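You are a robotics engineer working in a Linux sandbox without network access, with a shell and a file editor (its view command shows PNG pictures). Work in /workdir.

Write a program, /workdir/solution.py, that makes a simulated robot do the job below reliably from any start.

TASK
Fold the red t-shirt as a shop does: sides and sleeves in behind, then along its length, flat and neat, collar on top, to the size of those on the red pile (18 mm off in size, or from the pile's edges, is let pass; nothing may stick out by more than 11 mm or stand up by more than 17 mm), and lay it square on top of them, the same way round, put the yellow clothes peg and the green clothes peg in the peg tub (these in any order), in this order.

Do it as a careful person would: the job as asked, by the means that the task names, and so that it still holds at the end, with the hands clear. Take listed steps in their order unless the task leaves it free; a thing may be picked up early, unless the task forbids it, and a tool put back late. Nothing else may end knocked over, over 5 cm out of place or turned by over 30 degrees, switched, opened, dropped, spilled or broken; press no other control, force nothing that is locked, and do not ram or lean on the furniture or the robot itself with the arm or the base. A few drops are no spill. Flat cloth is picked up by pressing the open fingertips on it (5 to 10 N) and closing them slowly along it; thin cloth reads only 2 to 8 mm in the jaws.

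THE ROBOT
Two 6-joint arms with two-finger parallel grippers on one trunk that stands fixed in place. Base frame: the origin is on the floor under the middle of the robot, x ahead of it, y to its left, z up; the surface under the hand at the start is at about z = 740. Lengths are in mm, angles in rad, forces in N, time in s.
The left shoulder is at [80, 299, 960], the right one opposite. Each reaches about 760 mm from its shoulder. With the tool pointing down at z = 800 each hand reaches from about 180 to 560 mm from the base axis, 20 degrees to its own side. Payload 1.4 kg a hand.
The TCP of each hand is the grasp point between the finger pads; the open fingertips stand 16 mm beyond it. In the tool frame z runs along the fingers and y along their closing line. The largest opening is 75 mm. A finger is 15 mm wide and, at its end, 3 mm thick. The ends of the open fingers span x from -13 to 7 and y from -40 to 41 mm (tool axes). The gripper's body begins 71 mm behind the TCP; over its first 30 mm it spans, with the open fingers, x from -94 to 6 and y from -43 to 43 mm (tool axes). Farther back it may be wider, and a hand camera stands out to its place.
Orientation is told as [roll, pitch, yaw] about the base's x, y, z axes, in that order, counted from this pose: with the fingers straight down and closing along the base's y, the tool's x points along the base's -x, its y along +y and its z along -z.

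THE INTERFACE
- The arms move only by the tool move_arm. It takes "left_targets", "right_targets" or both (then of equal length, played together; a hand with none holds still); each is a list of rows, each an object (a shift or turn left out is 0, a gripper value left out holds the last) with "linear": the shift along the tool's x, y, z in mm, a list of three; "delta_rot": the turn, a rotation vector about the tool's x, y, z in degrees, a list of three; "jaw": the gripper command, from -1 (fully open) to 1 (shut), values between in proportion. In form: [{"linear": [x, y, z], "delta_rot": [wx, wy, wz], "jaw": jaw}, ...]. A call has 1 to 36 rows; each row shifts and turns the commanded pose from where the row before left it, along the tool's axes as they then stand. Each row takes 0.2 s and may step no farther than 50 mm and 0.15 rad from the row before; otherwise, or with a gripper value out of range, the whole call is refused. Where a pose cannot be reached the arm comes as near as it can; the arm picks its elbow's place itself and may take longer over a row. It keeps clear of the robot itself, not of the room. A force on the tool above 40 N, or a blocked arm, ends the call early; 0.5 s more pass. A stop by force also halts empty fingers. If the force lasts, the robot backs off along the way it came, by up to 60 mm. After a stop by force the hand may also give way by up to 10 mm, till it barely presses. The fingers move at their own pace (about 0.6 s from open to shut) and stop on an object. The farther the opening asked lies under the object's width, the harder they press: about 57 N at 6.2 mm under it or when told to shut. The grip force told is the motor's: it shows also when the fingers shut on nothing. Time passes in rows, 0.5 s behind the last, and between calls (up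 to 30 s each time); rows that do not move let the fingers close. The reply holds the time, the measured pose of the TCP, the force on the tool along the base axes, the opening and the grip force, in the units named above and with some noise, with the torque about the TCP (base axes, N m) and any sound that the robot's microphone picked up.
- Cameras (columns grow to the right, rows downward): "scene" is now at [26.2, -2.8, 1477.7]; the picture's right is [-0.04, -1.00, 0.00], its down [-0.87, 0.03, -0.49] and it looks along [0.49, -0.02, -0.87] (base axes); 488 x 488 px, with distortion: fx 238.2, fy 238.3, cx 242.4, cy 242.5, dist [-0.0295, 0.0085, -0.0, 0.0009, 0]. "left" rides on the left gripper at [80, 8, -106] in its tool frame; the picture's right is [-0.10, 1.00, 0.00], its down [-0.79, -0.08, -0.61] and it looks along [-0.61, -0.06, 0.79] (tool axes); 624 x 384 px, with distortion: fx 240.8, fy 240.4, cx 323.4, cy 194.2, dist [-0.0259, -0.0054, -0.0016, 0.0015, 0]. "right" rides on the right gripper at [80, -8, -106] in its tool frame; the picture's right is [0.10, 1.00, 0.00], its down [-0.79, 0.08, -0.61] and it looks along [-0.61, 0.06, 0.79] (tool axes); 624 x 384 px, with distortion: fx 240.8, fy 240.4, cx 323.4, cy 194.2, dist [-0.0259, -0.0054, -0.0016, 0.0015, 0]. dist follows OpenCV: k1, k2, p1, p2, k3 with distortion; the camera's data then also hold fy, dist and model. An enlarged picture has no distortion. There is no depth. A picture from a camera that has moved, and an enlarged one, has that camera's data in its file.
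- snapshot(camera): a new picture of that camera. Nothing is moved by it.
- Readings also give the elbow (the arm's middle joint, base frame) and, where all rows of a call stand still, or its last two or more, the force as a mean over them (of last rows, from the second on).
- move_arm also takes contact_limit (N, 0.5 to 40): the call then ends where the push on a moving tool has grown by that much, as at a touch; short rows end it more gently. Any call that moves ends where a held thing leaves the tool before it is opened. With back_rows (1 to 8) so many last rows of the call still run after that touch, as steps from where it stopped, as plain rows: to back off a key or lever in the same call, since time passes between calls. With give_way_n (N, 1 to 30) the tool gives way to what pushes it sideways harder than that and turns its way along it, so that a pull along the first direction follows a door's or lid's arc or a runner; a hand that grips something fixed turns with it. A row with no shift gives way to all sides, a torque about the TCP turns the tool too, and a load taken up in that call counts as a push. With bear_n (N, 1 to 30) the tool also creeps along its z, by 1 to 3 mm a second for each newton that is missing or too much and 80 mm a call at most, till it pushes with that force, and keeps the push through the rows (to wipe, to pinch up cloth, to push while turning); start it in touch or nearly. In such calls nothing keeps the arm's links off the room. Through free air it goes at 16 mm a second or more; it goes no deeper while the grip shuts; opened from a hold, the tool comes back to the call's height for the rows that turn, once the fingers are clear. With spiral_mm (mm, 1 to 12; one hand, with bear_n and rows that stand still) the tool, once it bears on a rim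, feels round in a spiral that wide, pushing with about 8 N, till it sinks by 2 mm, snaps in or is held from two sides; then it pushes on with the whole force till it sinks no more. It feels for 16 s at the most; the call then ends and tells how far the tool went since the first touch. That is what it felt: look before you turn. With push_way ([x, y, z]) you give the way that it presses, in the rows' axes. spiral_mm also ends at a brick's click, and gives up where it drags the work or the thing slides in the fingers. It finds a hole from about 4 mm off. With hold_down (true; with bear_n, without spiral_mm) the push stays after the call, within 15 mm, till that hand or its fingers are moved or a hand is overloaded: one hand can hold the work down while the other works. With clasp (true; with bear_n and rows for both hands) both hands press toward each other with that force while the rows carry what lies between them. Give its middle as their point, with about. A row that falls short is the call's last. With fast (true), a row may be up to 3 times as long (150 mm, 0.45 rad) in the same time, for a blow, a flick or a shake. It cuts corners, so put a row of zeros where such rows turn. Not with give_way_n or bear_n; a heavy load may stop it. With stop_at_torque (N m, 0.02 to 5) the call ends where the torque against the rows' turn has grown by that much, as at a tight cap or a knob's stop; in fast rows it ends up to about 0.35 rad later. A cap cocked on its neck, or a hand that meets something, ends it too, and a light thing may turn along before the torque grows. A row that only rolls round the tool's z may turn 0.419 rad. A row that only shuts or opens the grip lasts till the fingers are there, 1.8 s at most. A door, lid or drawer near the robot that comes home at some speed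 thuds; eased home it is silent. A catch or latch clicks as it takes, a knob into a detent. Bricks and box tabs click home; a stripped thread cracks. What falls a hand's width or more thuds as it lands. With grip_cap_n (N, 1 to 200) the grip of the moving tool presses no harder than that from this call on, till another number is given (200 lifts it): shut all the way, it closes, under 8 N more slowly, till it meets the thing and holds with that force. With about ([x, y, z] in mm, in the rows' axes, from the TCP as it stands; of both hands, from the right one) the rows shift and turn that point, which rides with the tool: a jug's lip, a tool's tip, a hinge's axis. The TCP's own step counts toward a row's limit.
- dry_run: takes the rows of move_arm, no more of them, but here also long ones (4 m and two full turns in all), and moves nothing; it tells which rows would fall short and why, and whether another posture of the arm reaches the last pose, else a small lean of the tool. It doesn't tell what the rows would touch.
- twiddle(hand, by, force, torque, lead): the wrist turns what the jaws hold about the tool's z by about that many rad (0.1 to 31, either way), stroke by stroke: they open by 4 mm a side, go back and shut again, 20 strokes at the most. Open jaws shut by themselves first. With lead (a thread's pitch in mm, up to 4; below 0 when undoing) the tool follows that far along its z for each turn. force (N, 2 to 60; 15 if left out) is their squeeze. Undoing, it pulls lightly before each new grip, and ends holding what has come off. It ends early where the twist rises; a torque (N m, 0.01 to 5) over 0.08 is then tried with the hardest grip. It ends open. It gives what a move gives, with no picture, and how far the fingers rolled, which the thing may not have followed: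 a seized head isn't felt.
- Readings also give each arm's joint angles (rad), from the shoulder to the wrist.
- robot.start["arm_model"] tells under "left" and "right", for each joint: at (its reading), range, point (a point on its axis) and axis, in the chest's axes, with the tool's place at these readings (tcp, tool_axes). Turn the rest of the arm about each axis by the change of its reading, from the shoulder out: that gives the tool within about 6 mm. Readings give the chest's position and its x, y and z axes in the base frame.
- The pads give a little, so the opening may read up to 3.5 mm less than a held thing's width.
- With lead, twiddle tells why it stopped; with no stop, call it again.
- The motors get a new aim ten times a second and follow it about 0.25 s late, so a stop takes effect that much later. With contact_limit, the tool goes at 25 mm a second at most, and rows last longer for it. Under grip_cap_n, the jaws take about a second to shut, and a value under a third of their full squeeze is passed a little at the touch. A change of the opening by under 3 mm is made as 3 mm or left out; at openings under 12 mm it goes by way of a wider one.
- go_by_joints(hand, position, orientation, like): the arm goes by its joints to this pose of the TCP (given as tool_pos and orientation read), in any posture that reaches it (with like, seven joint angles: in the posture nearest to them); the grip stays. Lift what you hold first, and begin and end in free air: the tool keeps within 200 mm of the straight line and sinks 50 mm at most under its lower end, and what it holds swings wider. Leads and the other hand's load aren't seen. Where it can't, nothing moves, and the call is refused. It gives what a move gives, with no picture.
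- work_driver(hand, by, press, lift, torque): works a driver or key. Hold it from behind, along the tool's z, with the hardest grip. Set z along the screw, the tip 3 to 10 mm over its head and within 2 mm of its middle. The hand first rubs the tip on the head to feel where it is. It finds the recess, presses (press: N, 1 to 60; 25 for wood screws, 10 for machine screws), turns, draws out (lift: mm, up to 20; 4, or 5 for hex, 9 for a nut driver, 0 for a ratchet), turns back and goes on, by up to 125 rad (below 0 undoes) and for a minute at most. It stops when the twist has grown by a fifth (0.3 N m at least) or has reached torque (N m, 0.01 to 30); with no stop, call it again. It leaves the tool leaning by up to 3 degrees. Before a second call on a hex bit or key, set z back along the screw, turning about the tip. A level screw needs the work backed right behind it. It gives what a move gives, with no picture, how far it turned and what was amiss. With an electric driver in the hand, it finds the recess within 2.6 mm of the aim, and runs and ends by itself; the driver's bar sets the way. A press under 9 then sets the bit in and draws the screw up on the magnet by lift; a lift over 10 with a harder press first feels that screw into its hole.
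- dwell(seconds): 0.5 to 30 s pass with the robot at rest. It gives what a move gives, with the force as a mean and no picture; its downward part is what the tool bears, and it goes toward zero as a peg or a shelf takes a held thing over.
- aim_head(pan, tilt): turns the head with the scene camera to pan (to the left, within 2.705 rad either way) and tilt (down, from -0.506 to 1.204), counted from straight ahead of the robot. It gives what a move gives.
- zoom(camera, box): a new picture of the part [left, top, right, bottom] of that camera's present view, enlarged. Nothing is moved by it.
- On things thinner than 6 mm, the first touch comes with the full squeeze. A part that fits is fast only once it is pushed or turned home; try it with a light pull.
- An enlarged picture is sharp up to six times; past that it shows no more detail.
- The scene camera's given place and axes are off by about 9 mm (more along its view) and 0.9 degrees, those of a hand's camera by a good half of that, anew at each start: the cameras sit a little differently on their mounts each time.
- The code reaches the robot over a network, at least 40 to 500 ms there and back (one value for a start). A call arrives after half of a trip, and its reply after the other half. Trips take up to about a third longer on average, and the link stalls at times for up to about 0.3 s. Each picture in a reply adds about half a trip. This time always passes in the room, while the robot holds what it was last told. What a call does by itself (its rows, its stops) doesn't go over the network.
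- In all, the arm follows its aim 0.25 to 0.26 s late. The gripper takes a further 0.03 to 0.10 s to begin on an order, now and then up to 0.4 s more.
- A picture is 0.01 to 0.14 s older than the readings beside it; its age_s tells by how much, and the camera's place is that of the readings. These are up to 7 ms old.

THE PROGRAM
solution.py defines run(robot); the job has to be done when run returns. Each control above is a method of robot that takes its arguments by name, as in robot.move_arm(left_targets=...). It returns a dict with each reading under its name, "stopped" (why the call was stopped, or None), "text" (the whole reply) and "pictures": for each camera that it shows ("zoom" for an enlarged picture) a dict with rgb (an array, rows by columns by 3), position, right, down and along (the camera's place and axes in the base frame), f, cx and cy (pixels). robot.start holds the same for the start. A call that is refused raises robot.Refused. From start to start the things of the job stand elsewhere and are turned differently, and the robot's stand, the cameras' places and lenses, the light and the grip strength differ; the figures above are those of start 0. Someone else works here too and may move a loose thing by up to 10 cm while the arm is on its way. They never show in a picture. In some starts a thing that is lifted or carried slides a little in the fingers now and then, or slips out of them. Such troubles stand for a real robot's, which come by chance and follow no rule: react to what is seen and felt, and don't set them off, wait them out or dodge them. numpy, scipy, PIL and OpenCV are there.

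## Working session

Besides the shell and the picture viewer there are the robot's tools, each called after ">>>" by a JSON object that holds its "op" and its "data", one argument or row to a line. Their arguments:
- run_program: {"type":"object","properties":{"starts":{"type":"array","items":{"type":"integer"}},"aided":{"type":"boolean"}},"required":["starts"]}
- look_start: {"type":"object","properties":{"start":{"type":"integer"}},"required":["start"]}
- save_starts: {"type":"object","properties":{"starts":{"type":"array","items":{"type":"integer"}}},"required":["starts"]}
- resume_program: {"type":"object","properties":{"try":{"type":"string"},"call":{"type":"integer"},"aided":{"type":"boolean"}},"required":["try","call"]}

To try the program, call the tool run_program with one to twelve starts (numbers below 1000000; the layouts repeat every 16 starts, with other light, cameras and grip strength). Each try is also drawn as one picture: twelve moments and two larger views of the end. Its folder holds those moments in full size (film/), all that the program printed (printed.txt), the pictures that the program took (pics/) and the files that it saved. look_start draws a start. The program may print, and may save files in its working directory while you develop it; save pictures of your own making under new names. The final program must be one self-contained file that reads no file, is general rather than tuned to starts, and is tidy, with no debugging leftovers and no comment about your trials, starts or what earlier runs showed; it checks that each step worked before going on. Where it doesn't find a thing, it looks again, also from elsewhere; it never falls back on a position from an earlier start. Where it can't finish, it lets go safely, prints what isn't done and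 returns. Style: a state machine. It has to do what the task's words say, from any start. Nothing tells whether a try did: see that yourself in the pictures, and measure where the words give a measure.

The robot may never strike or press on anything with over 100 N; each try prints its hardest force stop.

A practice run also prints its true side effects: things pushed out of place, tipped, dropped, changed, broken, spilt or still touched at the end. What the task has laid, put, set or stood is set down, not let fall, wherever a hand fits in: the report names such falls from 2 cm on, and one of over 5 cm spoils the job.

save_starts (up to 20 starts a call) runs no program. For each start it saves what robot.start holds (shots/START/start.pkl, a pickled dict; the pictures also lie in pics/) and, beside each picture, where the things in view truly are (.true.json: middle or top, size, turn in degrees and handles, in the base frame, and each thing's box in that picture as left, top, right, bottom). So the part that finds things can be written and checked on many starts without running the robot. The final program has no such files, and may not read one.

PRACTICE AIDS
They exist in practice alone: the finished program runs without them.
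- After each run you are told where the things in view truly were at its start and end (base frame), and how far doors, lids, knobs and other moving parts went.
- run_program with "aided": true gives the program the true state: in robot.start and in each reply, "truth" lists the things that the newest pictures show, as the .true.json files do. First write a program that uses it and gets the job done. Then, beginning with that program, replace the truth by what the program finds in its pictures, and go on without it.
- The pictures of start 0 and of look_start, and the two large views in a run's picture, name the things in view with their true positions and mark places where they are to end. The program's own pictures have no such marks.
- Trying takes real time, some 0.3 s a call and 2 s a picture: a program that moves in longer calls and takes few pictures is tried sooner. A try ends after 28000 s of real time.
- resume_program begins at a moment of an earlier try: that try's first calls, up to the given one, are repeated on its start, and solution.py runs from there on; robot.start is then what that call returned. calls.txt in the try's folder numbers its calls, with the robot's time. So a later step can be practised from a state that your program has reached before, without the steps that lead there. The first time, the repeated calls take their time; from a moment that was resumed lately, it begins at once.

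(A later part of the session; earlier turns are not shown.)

```bash
cd /workdir && cat dev/e7.py
```

```text
FAKE = False
PARK = {"left": (np.array([290., 260, 930]), attitude(-0.1)), "right": (np.array([230., -540, 930]), attitude(-0.9))}
WIDTH, LENGTH = 215., 244.
def err(body, *sides):
    for side in sides:
        a = body.arms[side]; p, R = a.pose(); g, G = a.goal()
        log(f"{side} at {p} err {p-g} w {a.width} tool z {R[:,2]*100}")
def calibrate(body, eyes):
    body.travel(PARK)
    view = eyes.aim(-0.3, 1.0)
    shirt = find_flat_shirt(view)
    close = eyes.close_up(shirt.world(SHIRT))
    shots = []
    yc = shirt.origin[1]
    for side, a, b in (("right", (320, max(yc - 250, -480)), (600, 0)), ("left", (310, -190), (540, min(yc + 330, 170)))):
        arm = body.arms[side]
        for k, pose in enumerate(survey_poses(arm, shirt, a, b, 12)):
            try: body.travel({side: pose})
            except Trouble: continue
            shots.append((side, arm.joints, eyes.hand_picture(side)))
        body.travel({side: PARK[side]})
        eyes.fit_mount(side, [p for s, q, p in shots if s == side])
    shirt, mis = eyes.fit_arms(shots, shirt)
    eyes.fit_scene(close, shirt)
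    log('misfit', mis); log('shirt', shirt.origin, np.degrees(shirt.angle))
    eyes.scene()
    return shirt

def spun(tool, angle, axis=UP):
    return turn(angle * np.asarray(axis, float)) @ tool

class Job:
    def __init__(self, robot):
        self.lay = layout_of(robot); self.robot = robot = Spy(robot)
        self.body = Body(robot); self.eyes = Eyes(self.body); self.left, self.right = self.body.arms['left'], self.body.arms['right']
    def shot(self, name, hands=(), box=((200, 220), (720, 220), (200, -540), (720, -540))):
        v = self.eyes.close_up(np.array(box), 20); save_pic(name, v.rgb); pickle.dump(vars(v), open(name + '.pkl', 'wb'))
        for s in hands: self.hand(name, s)
        return v
    def hand(self, name, s):
        h = self.eyes.hand_view(s); save_pic(name + s, h.rgb); pickle.dump(vars(h), open(name + s + '.pkl', 'wb')); return h
    def mark(self, name):
        state = dict(arms={s: {k: v for k, v in vars(a).items()} for s, a in self.body.arms.items()}, eyes=(self.eyes.shift, self.eyes.spin), n=self.robot.n,
                     job={k: (vars(v) if isinstance(v, Frame) else v) for k, v in vars(self).items() if k not in ('robot', 'body', 'eyes', 'left', 'right')})
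        pickle.dump(state, open('state_' + name + '.pkl', 'wb')); log('=====', name, self.robot.n)
    def gauge(self, p): return self.shirt.world(self.true0.local(np.array(p)))
    def setup(self):
        self.shirt = calibrate(self.body, self.eyes)
        T = self.robot.seen
        t = T['red t-shirt']; hem = np.array(t['own_corners'])[:2, :2].mean(0); self.true0 = Frame(hem, bearing(np.array(t['neck'][:2]) - hem))
        top = max([t for t in self.robot.piles], key=lambda t: t['centre'][2])
        self.pile = Frame(self.gauge(top['centre']), wrap(np.radians(top['yaw'] + 90)) + self.shirt.angle - self.true0.angle)
        self.pile_box = np.array([at(p, z) for p in self.pile.world(rectangle(LENGTH + 40, WIDTH + 40)) for z in (740, 781)])
        left = min([T['peg tub']['centre'][1] - 68] + [T[n]['centre'][1] - 12 - 30 * abs(np.sin(np.radians(T[n]['yaw']))) for n in ('green clothes peg', 'yellow clothes peg')])
        self.y_hem = min(left - 22, 190); log('y_hem', self.y_hem, left)

    def take_up(self):
        body, shirt, left, right = self.body, self.shirt, self.left, self.right
        shoulder_u, fold_v = 459.0, WIDTH / 2
        us = np.arange(13, 46, 4.0)
        for index, pose in pinch_poses(left, [shirt.world([u, fold_v]) for u in us], shirt.angle, skew=0.5):
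            break
        self.hem_u = hem_u = us[index]
        self.span = span = shoulder_u - hem_u
        pinch(body, {"left": pose}, 38)
        log('hem width', left.width)
        u = shoulder_u
        while np.linalg.norm(shirt.world([u, fold_v]) - right.base) > 600:
            u -= 5
        shoulder = shirt.world([u, fold_v])
        direction = right.outward(shoulder) - 0.8
        if u < shoulder_u - 20:
            gap = min(shoulder[0] - 255, span - 35)
            body.glide({"left": (at(shoulder - gap * heading(shirt.angle), CLOTH + np.sqrt((span - 15) ** 2 - gap ** 2)), attitude(shirt.angle, -0.1))})
        end = shoulder - (span - 31) * heading(direction); end[0] = max(end[0], 235)
        body.glide({"left": (at(end, CLOTH + 90), attitude(direction, 0.1))})
        body.travel({"right": (at(shoulder - 110 * heading(right.outward(shoulder) - 0.3), CLOTH + 130), attitude(right.outward(shoulder) - 0.3, 0.1))})
        view = self.hand('a1', 'right')
        frame, share = fit_pattern(view, Outline([SHIRT], lambda u, v: (u > 300) & (v > 50)), Frame(shoulder - Frame((0, 0), shirt.angle).world([shoulder_u, fold_v]), shirt.angle), 110, 0.7)
        log('upper', shoulder, frame.world([shoulder_u, fold_v]), np.degrees(frame.angle), share)
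        shoulder = frame.world([shoulder_u, fold_v])
        pinch(body, {"right": pinch_pose(right, shoulder, 0.5 * right.outward(shoulder) + 0.5 * frame.angle)}, 38)
        log('shoulder width', right.width)

    def fold_sides(self):
        body, span, opt = self.body, self.span, self.opt
        starts = {s: body.arms[s].goal() for s in SIDES}
        line = starts["right"][0] - starts["left"][0]
        middle = starts["left"][0] + line / 2
        taut = span + 12
        ys = {"left": self.y_hem - self.hem_u, "right": self.y_hem - 459}
        ends = {"left": attitude(-np.pi / 2, 0.25, 1.3), "right": attitude(-np.pi / 2, 0, 1.3)}
        tops = {"left": np.array([680., ys["left"], 1095]), "right": np.array([680., ys["right"], 1150])}
        def apart(centre, direction, length):
            return {s: centre + k * length / 2 * unit(direction) for s, k in (("left", -1), ("right", 1))}
        top, across = (tops["left"] + tops["right"]) / 2, tops["right"] - tops["left"]
        paths = {s: [] for s in SIDES}
        for t in fractions(16):
            early = min(1, 2 * t)
            direction = at(heading(bearing(line) + t * wrap(bearing(across) - bearing(line))), (line[2] + early * (across[2] - line[2])) / span)
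            points = apart(middle + (top - middle) * [t ** 1.5, t, min(1, 1.4 * t)], direction, np.linalg.norm(line) + t * (taut - np.linalg.norm(line)))
            for s in SIDES:
                paths[s].append((points[s], blend(starts[s], (top, ends[s]), t)[1]))
        body.follow(paths)
        err(body, *SIDES)
        near, height, slack_from, shift = opt['near'], 215.0, opt['slack'], opt['shift']
        turn_x = near - shift
        xs = [top[0], turn_x + slack_from - height + 90, turn_x + slack_from - height, turn_x]
        zs = [top[2], TABLE + min(slack_from + 45, top[2] - TABLE), TABLE + slack_from, TABLE + height]
        paths = {s: [] for s in SIDES}
        for t in fractions(17):
            x = top[0] + t * (turn_x - top[0])
            centre = np.array([x, top[1], np.interp(-x, -np.array(xs), zs)])
            level = np.clip((centre[2] - TABLE - 290) / (top[2] - TABLE - 290), 0, 1)
            points = apart(centre, across * [0, 1, level], taut)
            for s in SIDES:
                paths[s].append((points[s], blend((top, ends[s]), (top, attitude(-np.pi / 2, 0, 0.2)), t)[1]))
        body.follow(paths)
        err(body, *SIDES); self.shot('s1')
        for part, ts in (('s2', fractions(12)[:9]), ('s3', fractions(12)[9:])):
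            paths = {s: [] for s in SIDES}
            for t in ts:
                centre = np.array([turn_x + t * (near + WIDTH - 3 - turn_x), top[1], TABLE + 13 + (1 - t) * (height - 13) + opt['bulge'] * np.sin(np.pi * t)])
                points = apart(centre, [0, -1, 0], np.interp(t, [0.8, 1], [taut, span + 5]))
                for s in SIDES:
                    paths[s].append((points[s], attitude(-np.pi / 2, 0, 0.2 - t * (0.2 + opt['lean']))))
            body.follow(paths)
            err(body, *SIDES); self.shot(part, SIDES if part == 's3' else ())
        let_go(body, SIDES)
        self.strip = Frame((near + WIDTH / 2, self.y_hem), -np.pi / 2)

    def look(self, name, z):
        self.body.travel(PARK)
        return self.strip.local(cloth_outline(self.shot(name), z, self.pile_box))

    def measure_strip(self, outline, start, end):
        (near, near_slope), (far, far_slope) = border(outline, start, end, -1), border(outline, start, end, 1)
        world = self.strip.world(outline)
        frame = Frame(self.strip.world([0, (near + far) / 2]), self.strip.angle + np.arctan((near_slope + far_slope) / 2))
        self.strip = Frame(frame.world([frame.local(world)[:, 0].max() - 499, 0]), frame.angle)
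        o = self.strip.local(world)
        log('widths', np.array([far - near + (far_slope - near_slope) * u for u in (start, end)]), 'edges', np.array([near, far]), 'length', np.ptp(o, axis=0), 'angle', np.degrees(frame.angle))
        return o

    def align(self, outline):
        world = self.strip.world(outline)
        (cx, cy), (a, b), angle = cv2.minAreaRect(world.astype(np.float32))
        angle = self.strip.angle + wrap(4 * (np.radians(angle) - self.strip.angle)) / 4
        frame = Frame((cx, cy), angle)
        self.strip = Frame(frame.world([frame.local(world)[:, 0].max() - 499, 0]), angle)
        return self.strip.local(world)

    def swing(self):
        self.measure_strip(self.look('r0', TABLE + 5), 30, 440)
        if self.opt['way'] != 'swing': return
        body, strip = self.body, self.strip
        grip = self.opt['swing_u']
        pinch(body, {"right": pinch_pose(self.right, strip.world([grip, 0]), -0.9, z=CLOTH + 1)}, 26)
        point, tool = self.right.goal()
        pivot = strip.world([150, 0])
        path = []
        for t in fractions(20):
            angle = strip.angle + t * (-0.1 - strip.angle)
            path.append((at(pivot + [0, -t * max(0, pivot[1] + 60)] + (grip - 150) * heading(angle), CLOTH + 9), spun(tool, t * 1.4)))
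        body.follow({"right": path})
        let_go(body, ["right"])
        self.strip = Frame(path[-1][0][:2] - grip * heading(-0.15), -0.15)
        self.measure_strip(self.align(self.look('r1', TABLE + 5)), 30, 440)

    def fold_length(self):
        body, strip, opt = self.body, self.strip, self.opt
        fold_u = 247.0
        if opt['way'] == 'one':
            poses = {"right": pinch_pose(self.right, strip.world([fold_u, 0]), strip.angle + np.pi / 2, z=CLOTH + 1)}
            opening = opt['opening']
        else:
            opening = 32
            spots = {"left": strip.world([fold_u, WIDTH / 2 - opt['inset']]), "right": strip.world([fold_u, opt['inset'] - WIDTH / 2])}
            if opt['way'] == 'swing':
                choices = [(strip.angle - np.pi / 2 + d, p, strip.angle + np.pi / 2 - d, p) for d in (0, 0.2, 0.4, 0.6) for p in (0.35, 0.5, 0.65)]
            else:
                choices = sorted([(-a, p, b, q) for a in (0.5, 0.7, 0.9) for b in (0.3, 0.6, 0.9, 1.2) for p in (0.4,) for q in (0.2, 0.45)], key=lambda c: c[0] ** 2 + c[2] ** 2)
            apart = {s: 60 * np.array([0, 1 if s == 'left' else -1, 1]) for s in SIDES}
            there = False
            for yl, pl, yr, pr in choices:
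                try: poses = {"left": pinch_pose(self.left, spots["left"], yl, pl, CLOTH + 2, 0.1), "right": pinch_pose(self.right, spots["right"], yr, pr, CLOTH + 2, 0.1)}
                except Trouble: continue
                if not there:
                    try: body.travel({s: (p + apart[s], R) for s, (p, R) in poses.items()}); there = True
                    except Trouble: continue
                mid = (poses['left'][0] + poses['right'][0]) / 2
                if body.allows({s: (p + 0.08 * (mid - p), R) for s, (p, R) in poses.items()}): break
            else: raise Trouble('no pair')
        pinch(body, poses, opening)
        log('fold widths', [body.arms[s].width for s in poses])
        self.shot('c1', list(poses))
        starts = {s: body.arms[s].goal() for s in poses}
        mid = np.mean([p for p, R in starts.values()], axis=0)
        spin = -strip.angle
        lay = np.array([285., -190 if opt['way'] != 'skew' else -150])
        def path(centre, angle, lean, grow=1.0):
            out = {}
            for s, (p, R) in starts.items():
                lag = {'skew': 0.75 if s == 'right' or self.y_hem > 100 else 0.5, 'one': 0.85, 'swing': 1.0}[opt['way']]
                out[s] = (centre + turn(angle * UP) @ (p - mid) * grow, spun(spun(R, lag * angle), -lean * (0.6 if opt['way'] == 'skew' else 1), [0, 1, 0]))
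            return out
        def go(steps):
            body.follow({s: [step[s] for step in steps] for s in starts})
        high = at(mid[:2] + [40, 0], TABLE + 272)
        go([path(mid + t * (high - mid), 0, 0, 1 + 0.04 * min(1, 3 * t)) for t in fractions(10)])
        self.shot('c2', list(poses)); err(body, *poses)
        over = at(lay + [275, 0], TABLE + 272)
        go([path(high + t * (over - high), t * spin, 0.8 * t, 1.04) for t in fractions(16 if abs(spin) > 0.5 else 7)])
        err(body, *poses)
        go([path(at(lay + [275 * (1 - t), 0], TABLE + np.interp(t, [0, 0.9, 1], [272, 30, 16])), spin, 0.8 - 0.35 * t, 1.04) for t in fractions(14)])
        err(body, *poses); self.shot('c3', list(poses))
        let_go(body, list(poses))
        self.strip = Frame(lay - [fold_u, 0], 0)

    def stack(self):
        body, right = self.body, self.right
        outline = self.measure_strip(self.align(self.look('d0', TABLE + 8)), 285, 450)
        strip, pile = self.strip, self.pile
        offset, slope = border(outline[:, ::-1], -80, 80, -1)
        log('fold edge', offset, np.degrees(slope), 'length', 499 - offset)
        body.travel({"right": (at(strip.world([offset + 70, 0]), 900), attitude(strip.angle, -0.2))}); self.hand('d0', 'right')
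        inset, opening = self.opt['grip']
        spot = strip.world([offset + inset, 0])
        pinch(body, {"right": pinch_pose(right, spot, strip.angle - np.pi / 2, z=CLOTH + 2)}, opening)
        log('packet width', right.width)
        self.shot('d1', ['right'])
        start = right.goal()
        path = [(at(strip.world([offset + inset + 170 * t, 0]), start[0][2] + 290 * t), blend(start, (start[0], attitude(strip.angle - np.pi / 2, 0, 0.5)), t)[1]) for t in fractions(10)]
        body.follow({"right": path})
        self.shot('d2', ['right'], box=((220, 100), (820, -700)))
        lead = LENGTH / 2 + self.opt['drag']
        body.glide({"right": (at(pile.world([lead, 0]), 781 + LENGTH + 20), attitude(pile.angle - np.pi / 2, 0, 0.9))})
        save_pic('d3', self.eyes.scene().rgb); err(body, 'right')
        for name, ts in (('d4', fractions(16)[:11]), ('d5', fractions(16)[11:])):
            path = []
            for t in ts:
                u = lead - t * (lead + LENGTH / 2 - 8)
                path.append((at(pile.world([u, 0]), 781 + np.interp(t, [0, 0.9, 1], [LENGTH + 10, 35, 16])), attitude(pile.angle - np.pi / 2, 0, np.interp(t, [0, 1], [0.9, 0.45]))))
            body.follow({"right": path})
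            err(body, 'right'); self.hand(name, 'right')
        let_go(body, ['right'], 30)
        body.glide({"right": (at(pile.world([-40, 0]), 940), attitude(pile.angle, -0.2))})
        self.hand('d6', 'right')
        body.travel({"right": (np.array([330., -60, 930]), attitude(0.8))})
        self.shot('d7', box=pile.world(rectangle(300, 300)))

VARIANTS = {
    0: dict(way='skew', inset=18, near=260, slack=340, shift=0, bulge=10, lean=0.4, grip=(12, 50), drag=30),
    9: dict(way='one', opening=60, near=260, slack=260, shift=40, bulge=10, lean=0.4, grip=(12, 50), drag=30),
    15: dict(way='swing', swing_u=440, inset=18, near=290, slack=340, shift=0, bulge=30, lean=0.0, grip=(18, 44), drag=30),
    1: dict(way='swing', swing_u=380, inset=18, near=260, slack=300, shift=20, bulge=0, lean=0.4, grip=(5, 40), drag=30),
    6: dict(way='skew', inset=18, near=235, slack=340, shift=0, bulge=20, lean=0.4, grip=(22, 32), drag=30),
    10: dict(way='swing', swing_u=440, inset=25, near=260, slack=260, shift=30, bulge=25, lean=0.4, grip=(12, 50), drag=70),
    4: dict(way='swing', swing_u=410, inset=12, near=275, slack=340, shift=0, bulge=10, lean=0.2, grip=(10, 60), drag=0),
    3: dict(way='one', opening=36, near=260, slack=300, shift=10, bulge=15, lean=0.4, grip=(18, 44), drag=60),
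}

SECOND = {
    0: dict(way='swing', swing_u=455, inset=18, near=270, slack=300, shift=15, bulge=20, lean=0.5, grip=(15, 70), drag=40),
    9: dict(way='skew', inset=12, near=260, slack=340, shift=0, bulge=0, lean=0.4, grip=(5, 40), drag=30),
    15: dict(way='skew', inset=25, near=270, slack=230, shift=50, bulge=15, lean=0.3, grip=(12, 50), drag=100),
    6: dict(way='swing', swing_u=400, inset=18, near=250, slack=340, shift=0, bulge=45, lean=0.4, grip=(12, 36), drag=30),
}
F0 = {0: 238.2, 1: 201.9, 2: 258.6, 3: 190.1, 4: 222.6, 5: 236.6, 6: 239.7, 7: 234.7, 8: 197.1, 9: 205.5, 10: 230.0, 11: 232.6, 12: 208.5, 13: 239.1, 14: 252.9, 15: 224.2}

def run(robot):
    job = Job(robot)
    job.opt = (VARIANTS if abs(robot.start['pictures']['scene']['f'] - F0[job.lay]) < 0.06 else SECOND)[job.lay]; log(job.opt)
    try:
        for step in (job.setup, job.take_up, job.fold_sides, job.swing, job.fold_length, job.stack):
            job.mark(step.__name__); step()
    except Trouble as e:
        print('trouble', e); log('trouble', e); save_pic('trouble', job.eyes.scene().rgb)
    print('t', job.robot.t)
```

```bash
cd /workdir && sed -n 340,392p dev/p1_core.py; cat dev/clear.py dev/t_fake.py dev/fake.py dev/e8.py dev/tops.py dev/mont.py; ls runs; cat shots/0/*.true.json | head -150
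```

```text
def step_row(before, after):
    return {"linear": (before[1].T @ (after[0] - before[0])).tolist(),
            "delta_rot": np.degrees(turn_vector(before[1].T @ after[1])).tolist()}


def jaw(width):
    return float(np.clip(1 - 2 * width / OPEN, -1, 1))


# ---------------------------------------------------------------- cameras

def camera_axes(picture):
    return Rotation.from_matrix(np.array([picture["right"], picture["down"], picture["along"]]).T).as_matrix()


class View:
    """A picture with the true place and axes of its camera."""

    def __init__(self, picture, place, axes):
        self.rgb, self.place, self.axes = picture["rgb"], place, axes
        self.focus = np.array([picture["f"], picture.get("fy", picture["f"])], float)
        self.centre = np.array([picture["cx"], picture["cy"]], float)
        self.lens = np.array(picture.get("dist", np.zeros(5)), float)

    def project(self, points):
        local = (np.asarray(points, float) - self.place) @ self.axes
        depth = np.maximum(local[..., 2], 1e-3)
        x, y = local[..., 0] / depth, local[..., 1] / depth
        k1, k2, p1, p2, k3 = self.lens
        r = np.minimum(x * x + y * y, 3.0)
        gain = 1 + r * (k1 + r * (k2 + r * k3))
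        bent = np.stack([x * gain + 2 * p1 * x * y + p2 * (r + 2 * x * x),
                         y * gain + p1 * (r + 2 * y * y) + 2 * p2 * x * y], -1)
        return bent * self.focus + self.centre

    def sights(self, pixels):
        """Lines of sight in the camera's own axes."""
        flat = ((np.asarray(pixels, float).reshape(-1, 2) - self.centre) / self.focus)[:, None]
        flat = cv2.undistortPointsIter(flat, np.eye(3), self.lens, None, None, (3, 20, 1e-7))[:, 0]
        return np.c_[flat, np.ones(len(flat))]

    def onto(self, pixels, z):
        rays = self.sights(pixels) @ self.axes.T
        return self.place[:2] + rays[:, :2] * ((z - self.place[2]) / np.minimum(rays[:, 2], -1e-3))[:, None]

    def plan(self, frame, us, vs, z):
        """The picture as seen from above on the level z: rows are the u and columns the v of a frame."""
        grid = frame.world(np.stack(np.meshgrid(us, vs, indexing="ij"), -1))
        pixels = self.project(np.dstack([grid, np.full(grid.shape[:2], z)])).astype(np.float32)
        return cv2.remap(self.rgb, pixels[..., 0], pixels[..., 1], cv2.INTER_LINEAR)


import sys; sys.path.insert(0,'/workdir/dev')
from p1_core import *
NAMES=['upper','fore','wrist','neck','barrel','rail','cam','finger']
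def spheres(arm,q):
    tcp,tool,p,ax=arm.chain(q); L=lambda a,b,n:np.linspace(a,b,n); T=lambda *v:tcp+tool@np.array(v,float)
    G=[L(p[1],p[2],10),L(p[2],p[3],10),L(p[3],p[4],4),L(p[4],T(-44,0,-150),3),L(T(-44,0,-150),T(-44,0,-110),3),
       np.array([T(x,y,-85) for x in (-75,-44,-13) for y in (-42,0,42)]),L(T(0,0,-110),T(80,0,-106),5),L(T(-20,0,-60),T(-3,0,10),4)]
    return np.vstack(G),np.concatenate([[i]*len(g) for i,g in enumerate(G)])
RAD=np.array([45,45,45,40,40,22,22,15.])
def gap(A,ql,qr,rad=RAD,which=False):
    (a,i),(b,j)=spheres(A['left'],ql),spheres(A['right'],qr)
    M=np.linalg.norm(a[:,None]-b[None],axis=2)-rad[i][:,None]-rad[j][None]
    k=np.unravel_index(M.argmin(),M.shape)
    return (M.min(),NAMES[i[k[0]]],NAMES[j[k[1]]]) if which else M.min()
if __name__=='__main__':
    from t_probe import *
    H=[(A,Q['left'][f[0]-1],Q['right'][f[0]-1]) for A,k,Q,f,t in D if k=='pair' and f and 'other' in f[1]]
    r=least_squares(lambda r:np.r_[[gap(*h,r) for h in H],(r-RAD)/3],RAD,loss='soft_l1',f_scale=5).x; print(r)
    G=[gap(*h,r,True) for h in H]; print(np.percentile([g[0] for g in G],[0,5,25,50,75,95,100])); print([(round(g[0]),g[1],g[2]) for g in G if abs(g[0])>14]); print(Counter(g[1:] for g in G))
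    P=[min(gap(A,Q['left'][i],Q['right'][i],r) for i in range(0,min(21,len(Q['left'])),2)) for A,k,Q,f,t in D if k=='pair' and not f]
    print(np.percentile(P,[0,2,5,10,25,50]))
    for A,k,Q,f,t in D[:0]: pass
    B=[]
    for A,k,Q,f,t in D:
        if k=='body':
            s=list(Q)[0]; i=f[0]-1 if f else len(Q[s])-1
            if f and f[0]==1: continue
            tcp,tool=A[s].chain(Q[s][i])[:2]; pts=tcp+HAND_PARTS[:,:3]@tool.T
            g=np.maximum(pts[:,0]-165,pts[:,2]-838)-HAND_PARTS[:,3]; j=g.argmin()
            B.append((bool(f),round(g[j]),j,*pts[j].round(),*tcp.round()))
    B=np.array(B); h=B[B[:,0]==1]; print('hits',np.percentile(h[:,1],[0,5,25,50,75,90,95,100])); print(h[h[:,1]>12][:, 1:].astype(int))
    n=B[(B[:,0]==0)&(B[:,1]<-10)]; print('free though inside',np.sort(n[:,4]).astype(int)); print('hit y',np.sort(h[:,4])[[0,1,2,3,-3,-2,-1]])
import sys; sys.path.insert(0,'/workdir/dev')
from fake import *
from layouts import PILE
os.makedirs('/tmp/f',exist_ok=True); os.chdir('/tmp/f'); open('log.txt','w')
m=load(); m.FAKE=True; del sys.modules['sol']
for s in map(int,sys.argv[1:]):
    st=pickle.load(open(f'/workdir/shots/{s}/start.pkl','rb'))
    T={}
    for f in glob.glob(f'/workdir/shots/{s}/pics/*.true.json'):
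        for t in json.load(open(f))['things']: T[t['name']]=t
    p=PILE.get(s,(420,-660,0)); T['folded red t-shirt']=dict(name='folded red t-shirt',centre=[p[0],p[1],771],yaw=p[2]-90)
    st['truth']=list(T.values()); t=T['red t-shirt']; hem=np.array(t['own_corners'])[:2,:2].mean(0)
    m.find_flat_shirt=lambda v: m.Frame(hem,m.bearing(np.array(t['neck'][:2])-hem))
    m.Eyes.fit_arms=lambda self,shots,shirt:(shirt,0); m.Eyes.fit_scene=lambda *a:0; m.Eyes.fit_mount=lambda *a:0
    m.fit_pattern=lambda v,o,g,*a:(g,1)
    def outline(view,z,pile):
        fr=sys._getframe(1); job=fr.f_locals['self']; name=fr.f_locals.get('name','c2')
        P=m.Outline([m.SHIRT]).points; P[:,1]=np.maximum(P[:,1],-107)
        P[:,1]=np.minimum(P[:,1],107)
        if name[0]=='d': P[:,0]=np.maximum(P[:,0],255)
        return job.strip.world(P)
    m.cloth_outline=outline
    try: print(s,end=' '); m.run(Fake(m,st))
    except Exception as e:
        import traceback; print(s,traceback.format_exc()[-600:])
"""kinematic stand-in to catch coding errors before a real run"""
import sys,pickle,numpy as np,importlib.util,os,json,glob
def load(path='/workdir/solution.py'):
    sp=importlib.util.spec_from_file_location('sol',path); m=importlib.util.module_from_spec(sp); sys.modules['sol']=m; sp.loader.exec_module(m); return m
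class Fake:
    class Refused(Exception): pass
    def __init__(s,m,st):
        s.m=m; s.start=st; s.A={h:m.Arm(h,st) for h in m.SIDES}; s.cmd={h:s.A[h].command for h in s.A}; s.r={k:v for k,v in st.items() if k!='arm_model'}; s.r.update(text='',stopped=None,time_s=0.); s.trace=[]
    def move_arm(s,**k):
        n=0
        for h in s.A:
            rows=k.get(h+'_targets',[]); n=max(n,len(rows)); assert len(rows)<=36
            for row in rows:
                p,R=s.cmd[h]; d=np.array(row.get('linear',[0,0,0.])); w=np.radians(row.get('delta_rot',[0,0,0.]))
                assert np.linalg.norm(d)<=50 and np.linalg.norm(w)<=0.15
                s.cmd[h]=p,R=p+R@d,R@s.m.turn(w)
                q=s.A[h].unchain(p+R@s.m.TIP,R[None])[0]
                s.r[h+'_joint angles']=list(np.r_[q[:2],0,q[2:]])
                if 'jaw' in row: s.r[h+'_width']=max(3,(1-row['jaw'])*37.5)
        s.r['time_s']+=0.2*n+0.5
        return dict(s.r)
    def dry_run(s,**k): return dict(text='every row is in reach',stopped=None)
    def __getattr__(s,name):
        def f(**k):
            r=dict(s.r); P=dict(s.start['pictures']); P['zoom']=P['scene']; r['pictures']=P; return r
        return f
def run(robot):
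    lay = layout_of(robot); robot = Spy(robot); body = Body(robot); eyes = Eyes(body); right = body.arms['right']
    body.travel({"right": (np.array([330., -330, 1000]), attitude(-0.9))})
    def piles(tag):
        robot.piles.clear(); save_pic(tag, eyes.hand_picture('right')['rgb']); eyes.scene()
        P = {round(t['centre'][2] / 20): t for t in robot.piles}
        print(tag, [(t['centre'], t['yaw']) for t in P.values()]); return P
    P = piles('a'); top = P[max(P)]; log(top)
    pile = Frame(top['centre'], np.radians(top['yaw'] + 90))
    if lay in (8, 9):
        tool = attitude(pile.angle - np.pi / 2)
        body.travel({"right": (at(pile.world([0, 135]), 830), tool)}, {"right": 70})
        body.glide({"right": (at(pile.world([0, 135]), 748), tool)})
        for v in (110, 90, 70):
            body.glide({"right": (at(pile.world([0, v]), 748), tool)}, step=8); log(right.pose()[0], right.force)
        body.glide({"right": (at(pile.world([0, 135]), 748), tool)})
    else:
        tool = attitude(pile.angle - 0.8)
        body.travel({"right": (at(pile.world([0, 0]), 830), tool)}, {"right": 70})
        force = 6 if lay == 0 else 14
        def pressed(v): 
            q = right.reach((at(pile.world([0, v]), 781), tool)); return q + right.give(q, force)
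        body.run({"right": [right.reach((at(pile.world([0, 0]), z), tool)) for z in (810, 795, 785)] + [pressed(0)] * 2}, settle=False); log(right.pose()[0], right.force)
        body.run({"right": [pressed(v) for v in range(0, 50, 7)]}, settle=False); log(right.pose()[0], right.force)
        right.aim = right.joints
    body.glide({"right": (right.goal()[0] + 100 * UP, tool)})
    body.travel({"right": (np.array([330., -330, 1000]), attitude(-0.9))})
    piles('b')
"""tops.py COLS x0 x1 y0 y1 scale z files(pkl)... -> /tmp/a.png top views"""
import sys,pickle; sys.path.insert(0,'/workdir/dev')
from p1_core import *
def view(f):
    v=View.__new__(View); vars(v).update(pickle.load(open(f,'rb'))); return v
def top(v,x0,x1,y0,y1,s,z,label=''):
    im=v.plan(Frame((0,0),0),np.arange(x1,x0,-s),np.arange(y1,y0,-s),z).copy()
    for x in range(int(np.ceil(x0/100))*100,int(x1),100):
        r=int((x1-x)/s); im[r:r+1,::6]=(0,0,255); cv2.putText(im,str(x),(2,r),0,0.35,(0,0,255))
    for y in range(int(np.ceil(y0/100))*100,int(y1),100):
        r=int((y1-y)/s); im[::6,r:r+1]=(0,0,255); cv2.putText(im,str(y),(r,10),0,0.35,(0,0,255))
    cv2.putText(im,label,(4,im.shape[0]-6),0,0.5,(0,120,0),2); return im
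def grid(ims,cols):
    ims=ims+[np.zeros_like(ims[0])]*(-len(ims)%cols)
    cv2.imwrite('/tmp/a.png',np.vstack([np.hstack(ims[i:i+cols]) for i in range(0,len(ims),cols)])[:,:,::-1])
if __name__=='__main__':
    import os
    a=[float(v) for v in sys.argv[2:8]]
    grid([top(view(f),*a,f.split('start')[-1][:-4]) for f in sys.argv[8:] if os.path.exists(f)],int(sys.argv[1]))
import sys,glob,os
from PIL import Image,ImageDraw
def mont(files,out,cols=4,h=400):
    ims=[Image.open(f).convert('RGB') for f in files]
    ims=[i.resize((int(i.width*h/i.height),h),Image.LANCZOS) for i in ims]
    for i,f in zip(ims,files): ImageDraw.Draw(i).text((3,3),os.path.basename(f)[:-4],fill=(255,255,0))
    rows=[ims[i:i+cols] for i in range(0,len(ims),cols)]
    W=max(sum(i.width for i in r) for r in rows)
    M=Image.new('RGB',(W,h*len(rows)))
    for k,r in enumerate(rows):
        x=0
        for i in r: M.paste(i,(x,k*h)); x+=i.width
    M.save(out)
if __name__=='__main__':
    mont(sys.argv[3:],'/tmp/a.png',int(sys.argv[1]),int(sys.argv[2]))
002_start1
003_start0
004_start0
005_start0
006_start0
006_start12
006_start5
006_start6
007_start0
007_start12
007_start15
007_start2
007_start4
007_start6
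008_start0
008_start1
008_start3
008_start4
008_start6
008_start7
009_start0
009_start7
010_start0
011_start0
012_start0
012_start1
012_start14
012_start2
012_start3
012_start5
012_start7
012_start9
013_start0
013_start1
013_start2
013_start3
013_start5
013_start7
014_start0
014_start12
014_start15
014_start4
014_start5
014_start6
015_start0
016_start0
016_start1
016_start10
016_start15
016_start3
016_start4
016_start6
016_start9
017_start0
018_start0
018_start1
018_start10
018_start15
018_start3
018_start4
018_start6
018_start9
019_start0
019_start1
019_start10
019_start15
019_start16
019_start22
019_start25
019_start3
019_start31
019_start4
019_start6
019_start9
020_start0
020_start1
020_start9
021_start0
021_start1
021_start15
021_start9cat: 'shots/0/*.true.json': No such file or directory
```

View /workdir/start0/pics/000_scene.png

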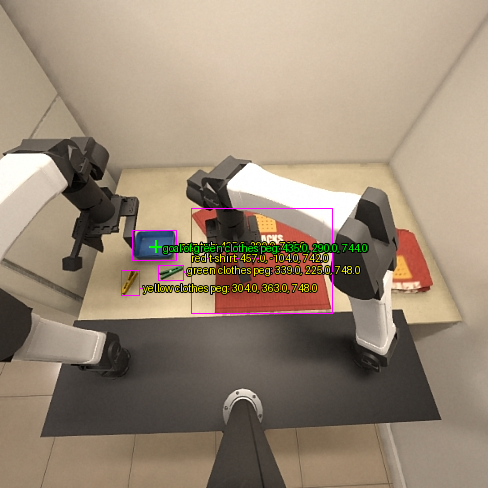

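```bash
cd /workdir && python3 dev/tops.py 3 200 560 -560 240 1.45 745 runs/019_start{0,1,3,4,6,9,10,15,16,22,25,31}/r0.pkl; grep -h "^widths" runs/019_start*/log.txt | head -30; head -qn1 runs/019_start{0,1,3,4,6,9,10,15,16,22,25,31}/log.txt
```

```text
widths [213.6 222.1] edges [-96.6 116.3] length [490.3 226.5] angle -88.74234327864048
widths [226.8 219. ] edges [-112.1  115.2] length [483.1 248.7] angle -88.31694640188255
widths [242.8 247.6] edges [-112.2  130.3] length [500.7 250.2] angle -88.89264693383969
widths [263.  165.2] edges [-136.4  133.8] length [444.2 265.9] angle -32.185435032628476
widths [223.1 240.1] edges [-94.9 126.9] length [492.6 238.3] angle -89.64033531363452
widths [224.2 234.8] edges [-96.8 126.6] length [491.7 240.6] angle -91.02813650120956
widths [213.6 159.3] edges [-105.   112.6] length [487.8 235.2] angle -92.08263420182325
widths [216.4 209.6] edges [-93.  123.9] length [487.6 223.5] angle -90.04222209825292
widths [125.6 294.7] edges [228.7  62.1] length [252.2 263. ] angle -1.1261220497831577
widths [229.8 235.8] edges [-103.   126.3] length [496.1 240.4] angle -89.21756927348648
widths [224.6 237.5] edges [-100.2  123.5] length [491.1 237.4] angle -89.60595065045446
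widths [223. 209.] edges [-105.7  118.3] length [493.3 227.4] angle -88.36230098808433
widths [161.1 206.3] edges [-43.7  39.4] length [263.  203.1] angle -1.4406871410028297
{'way': 'skew', 'inset': 18, 'near': 260, 'slack': 340, 'shift': 0, 'bulge': 10, 'lean': 0.4, 'grip': (12, 50), 'drag': 30}
{'way': 'swing', 'swing_u': 380, 'inset': 18, 'near': 260, 'slack': 300, 'shift': 20, 'bulge': 0, 'lean': 0.4, 'grip': (5, 40), 'drag': 30}
{'way': 'one', 'opening': 36, 'near': 260, 'slack': 300, 'shift': 10, 'bulge': 15, 'lean': 0.4, 'grip': (18, 44), 'drag': 60}
{'way': 'swing', 'swing_u': 410, 'inset': 12, 'near': 275, 'slack': 340, 'shift': 0, 'bulge': 10, 'lean': 0.2, 'grip': (10, 60), 'drag': 0}
{'way': 'skew', 'inset': 18, 'near': 235, 'slack': 340, 'shift': 0, 'bulge': 20, 'lean': 0.4, 'grip': (22, 32), 'drag': 30}
{'way': 'one', 'opening': 60, 'near': 260, 'slack': 260, 'shift': 40, 'bulge': 10, 'lean': 0.4, 'grip': (12, 50), 'drag': 30}
{'way': 'swing', 'swing_u': 440, 'inset': 25, 'near': 260, 'slack': 260, 'shift': 30, 'bulge': 25, 'lean': 0.4, 'grip': (12, 50), 'drag': 70}
{'way': 'swing', 'swing_u': 440, 'inset': 18, 'near': 290, 'slack': 340, 'shift': 0, 'bulge': 30, 'lean': 0.0, 'grip': (18, 44), 'drag': 30}
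{'way': 'swing', 'swing_u': 455, 'inset': 18, 'near': 270, 'slack': 300, 'shift': 15, 'bulge': 20, 'lean': 0.5, 'grip': (15, 70), 'drag': 40}
{'way': 'swing', 'swing_u': 400, 'inset': 18, 'near': 250, 'slack': 340, 'shift': 0, 'bulge': 45, 'lean': 0.4, 'grip': (12, 36), 'drag': 30}
{'way': 'skew', 'inset': 12, 'near': 260, 'slack': 340, 'shift': 0, 'bulge': 0, 'lean': 0.4, 'grip': (5, 40), 'drag': 30}
{'way': 'skew', 'inset': 25, 'near': 270, 'slack': 230, 'shift': 50, 'bulge': 15, 'lean': 0.3, 'grip': (12, 50), 'drag': 100}
```

View /tmp/a.png

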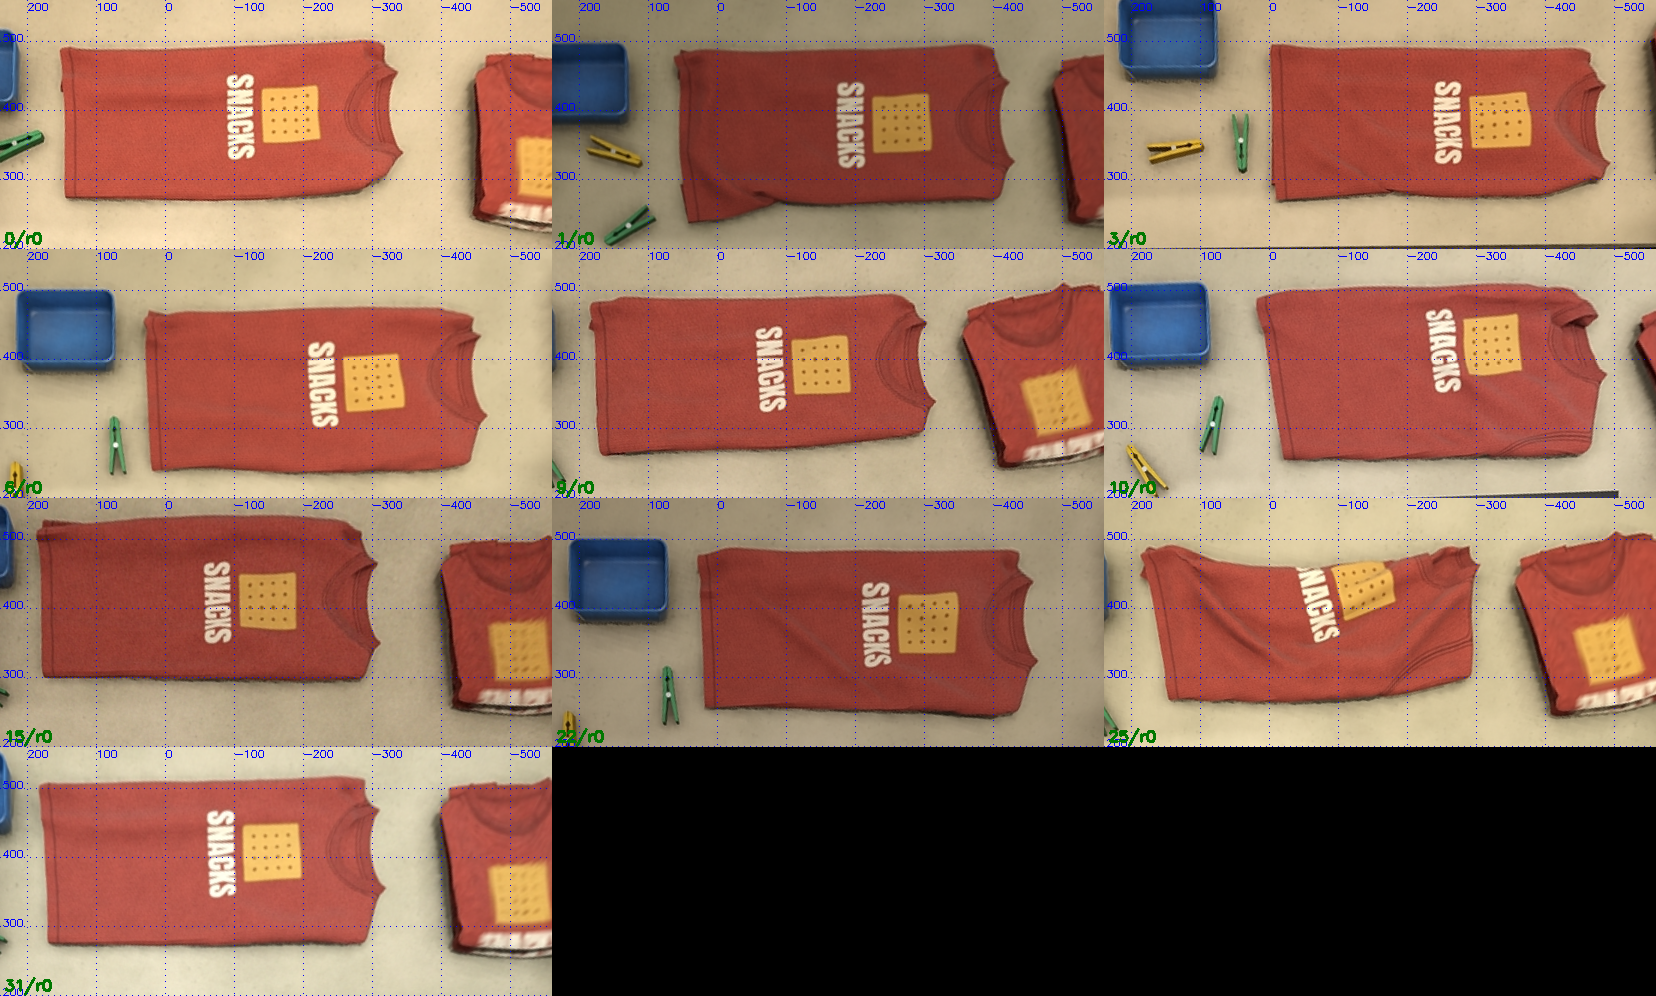

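```bash
cd /workdir && ls shots/4 shots/4/pics; python3 dev/mont.py 4 420 shots/{0,1,2,3,4,5,6,7,8,10,12,15}/pics/*scene.png
```

```text
shots/4:
pics
start.pkl

shots/4/pics:
000_left.json
000_left.png
000_left.true.json
000_right.json
000_right.png
000_right.true.json
000_scene.json
000_scene.png
000_scene.true.json
```

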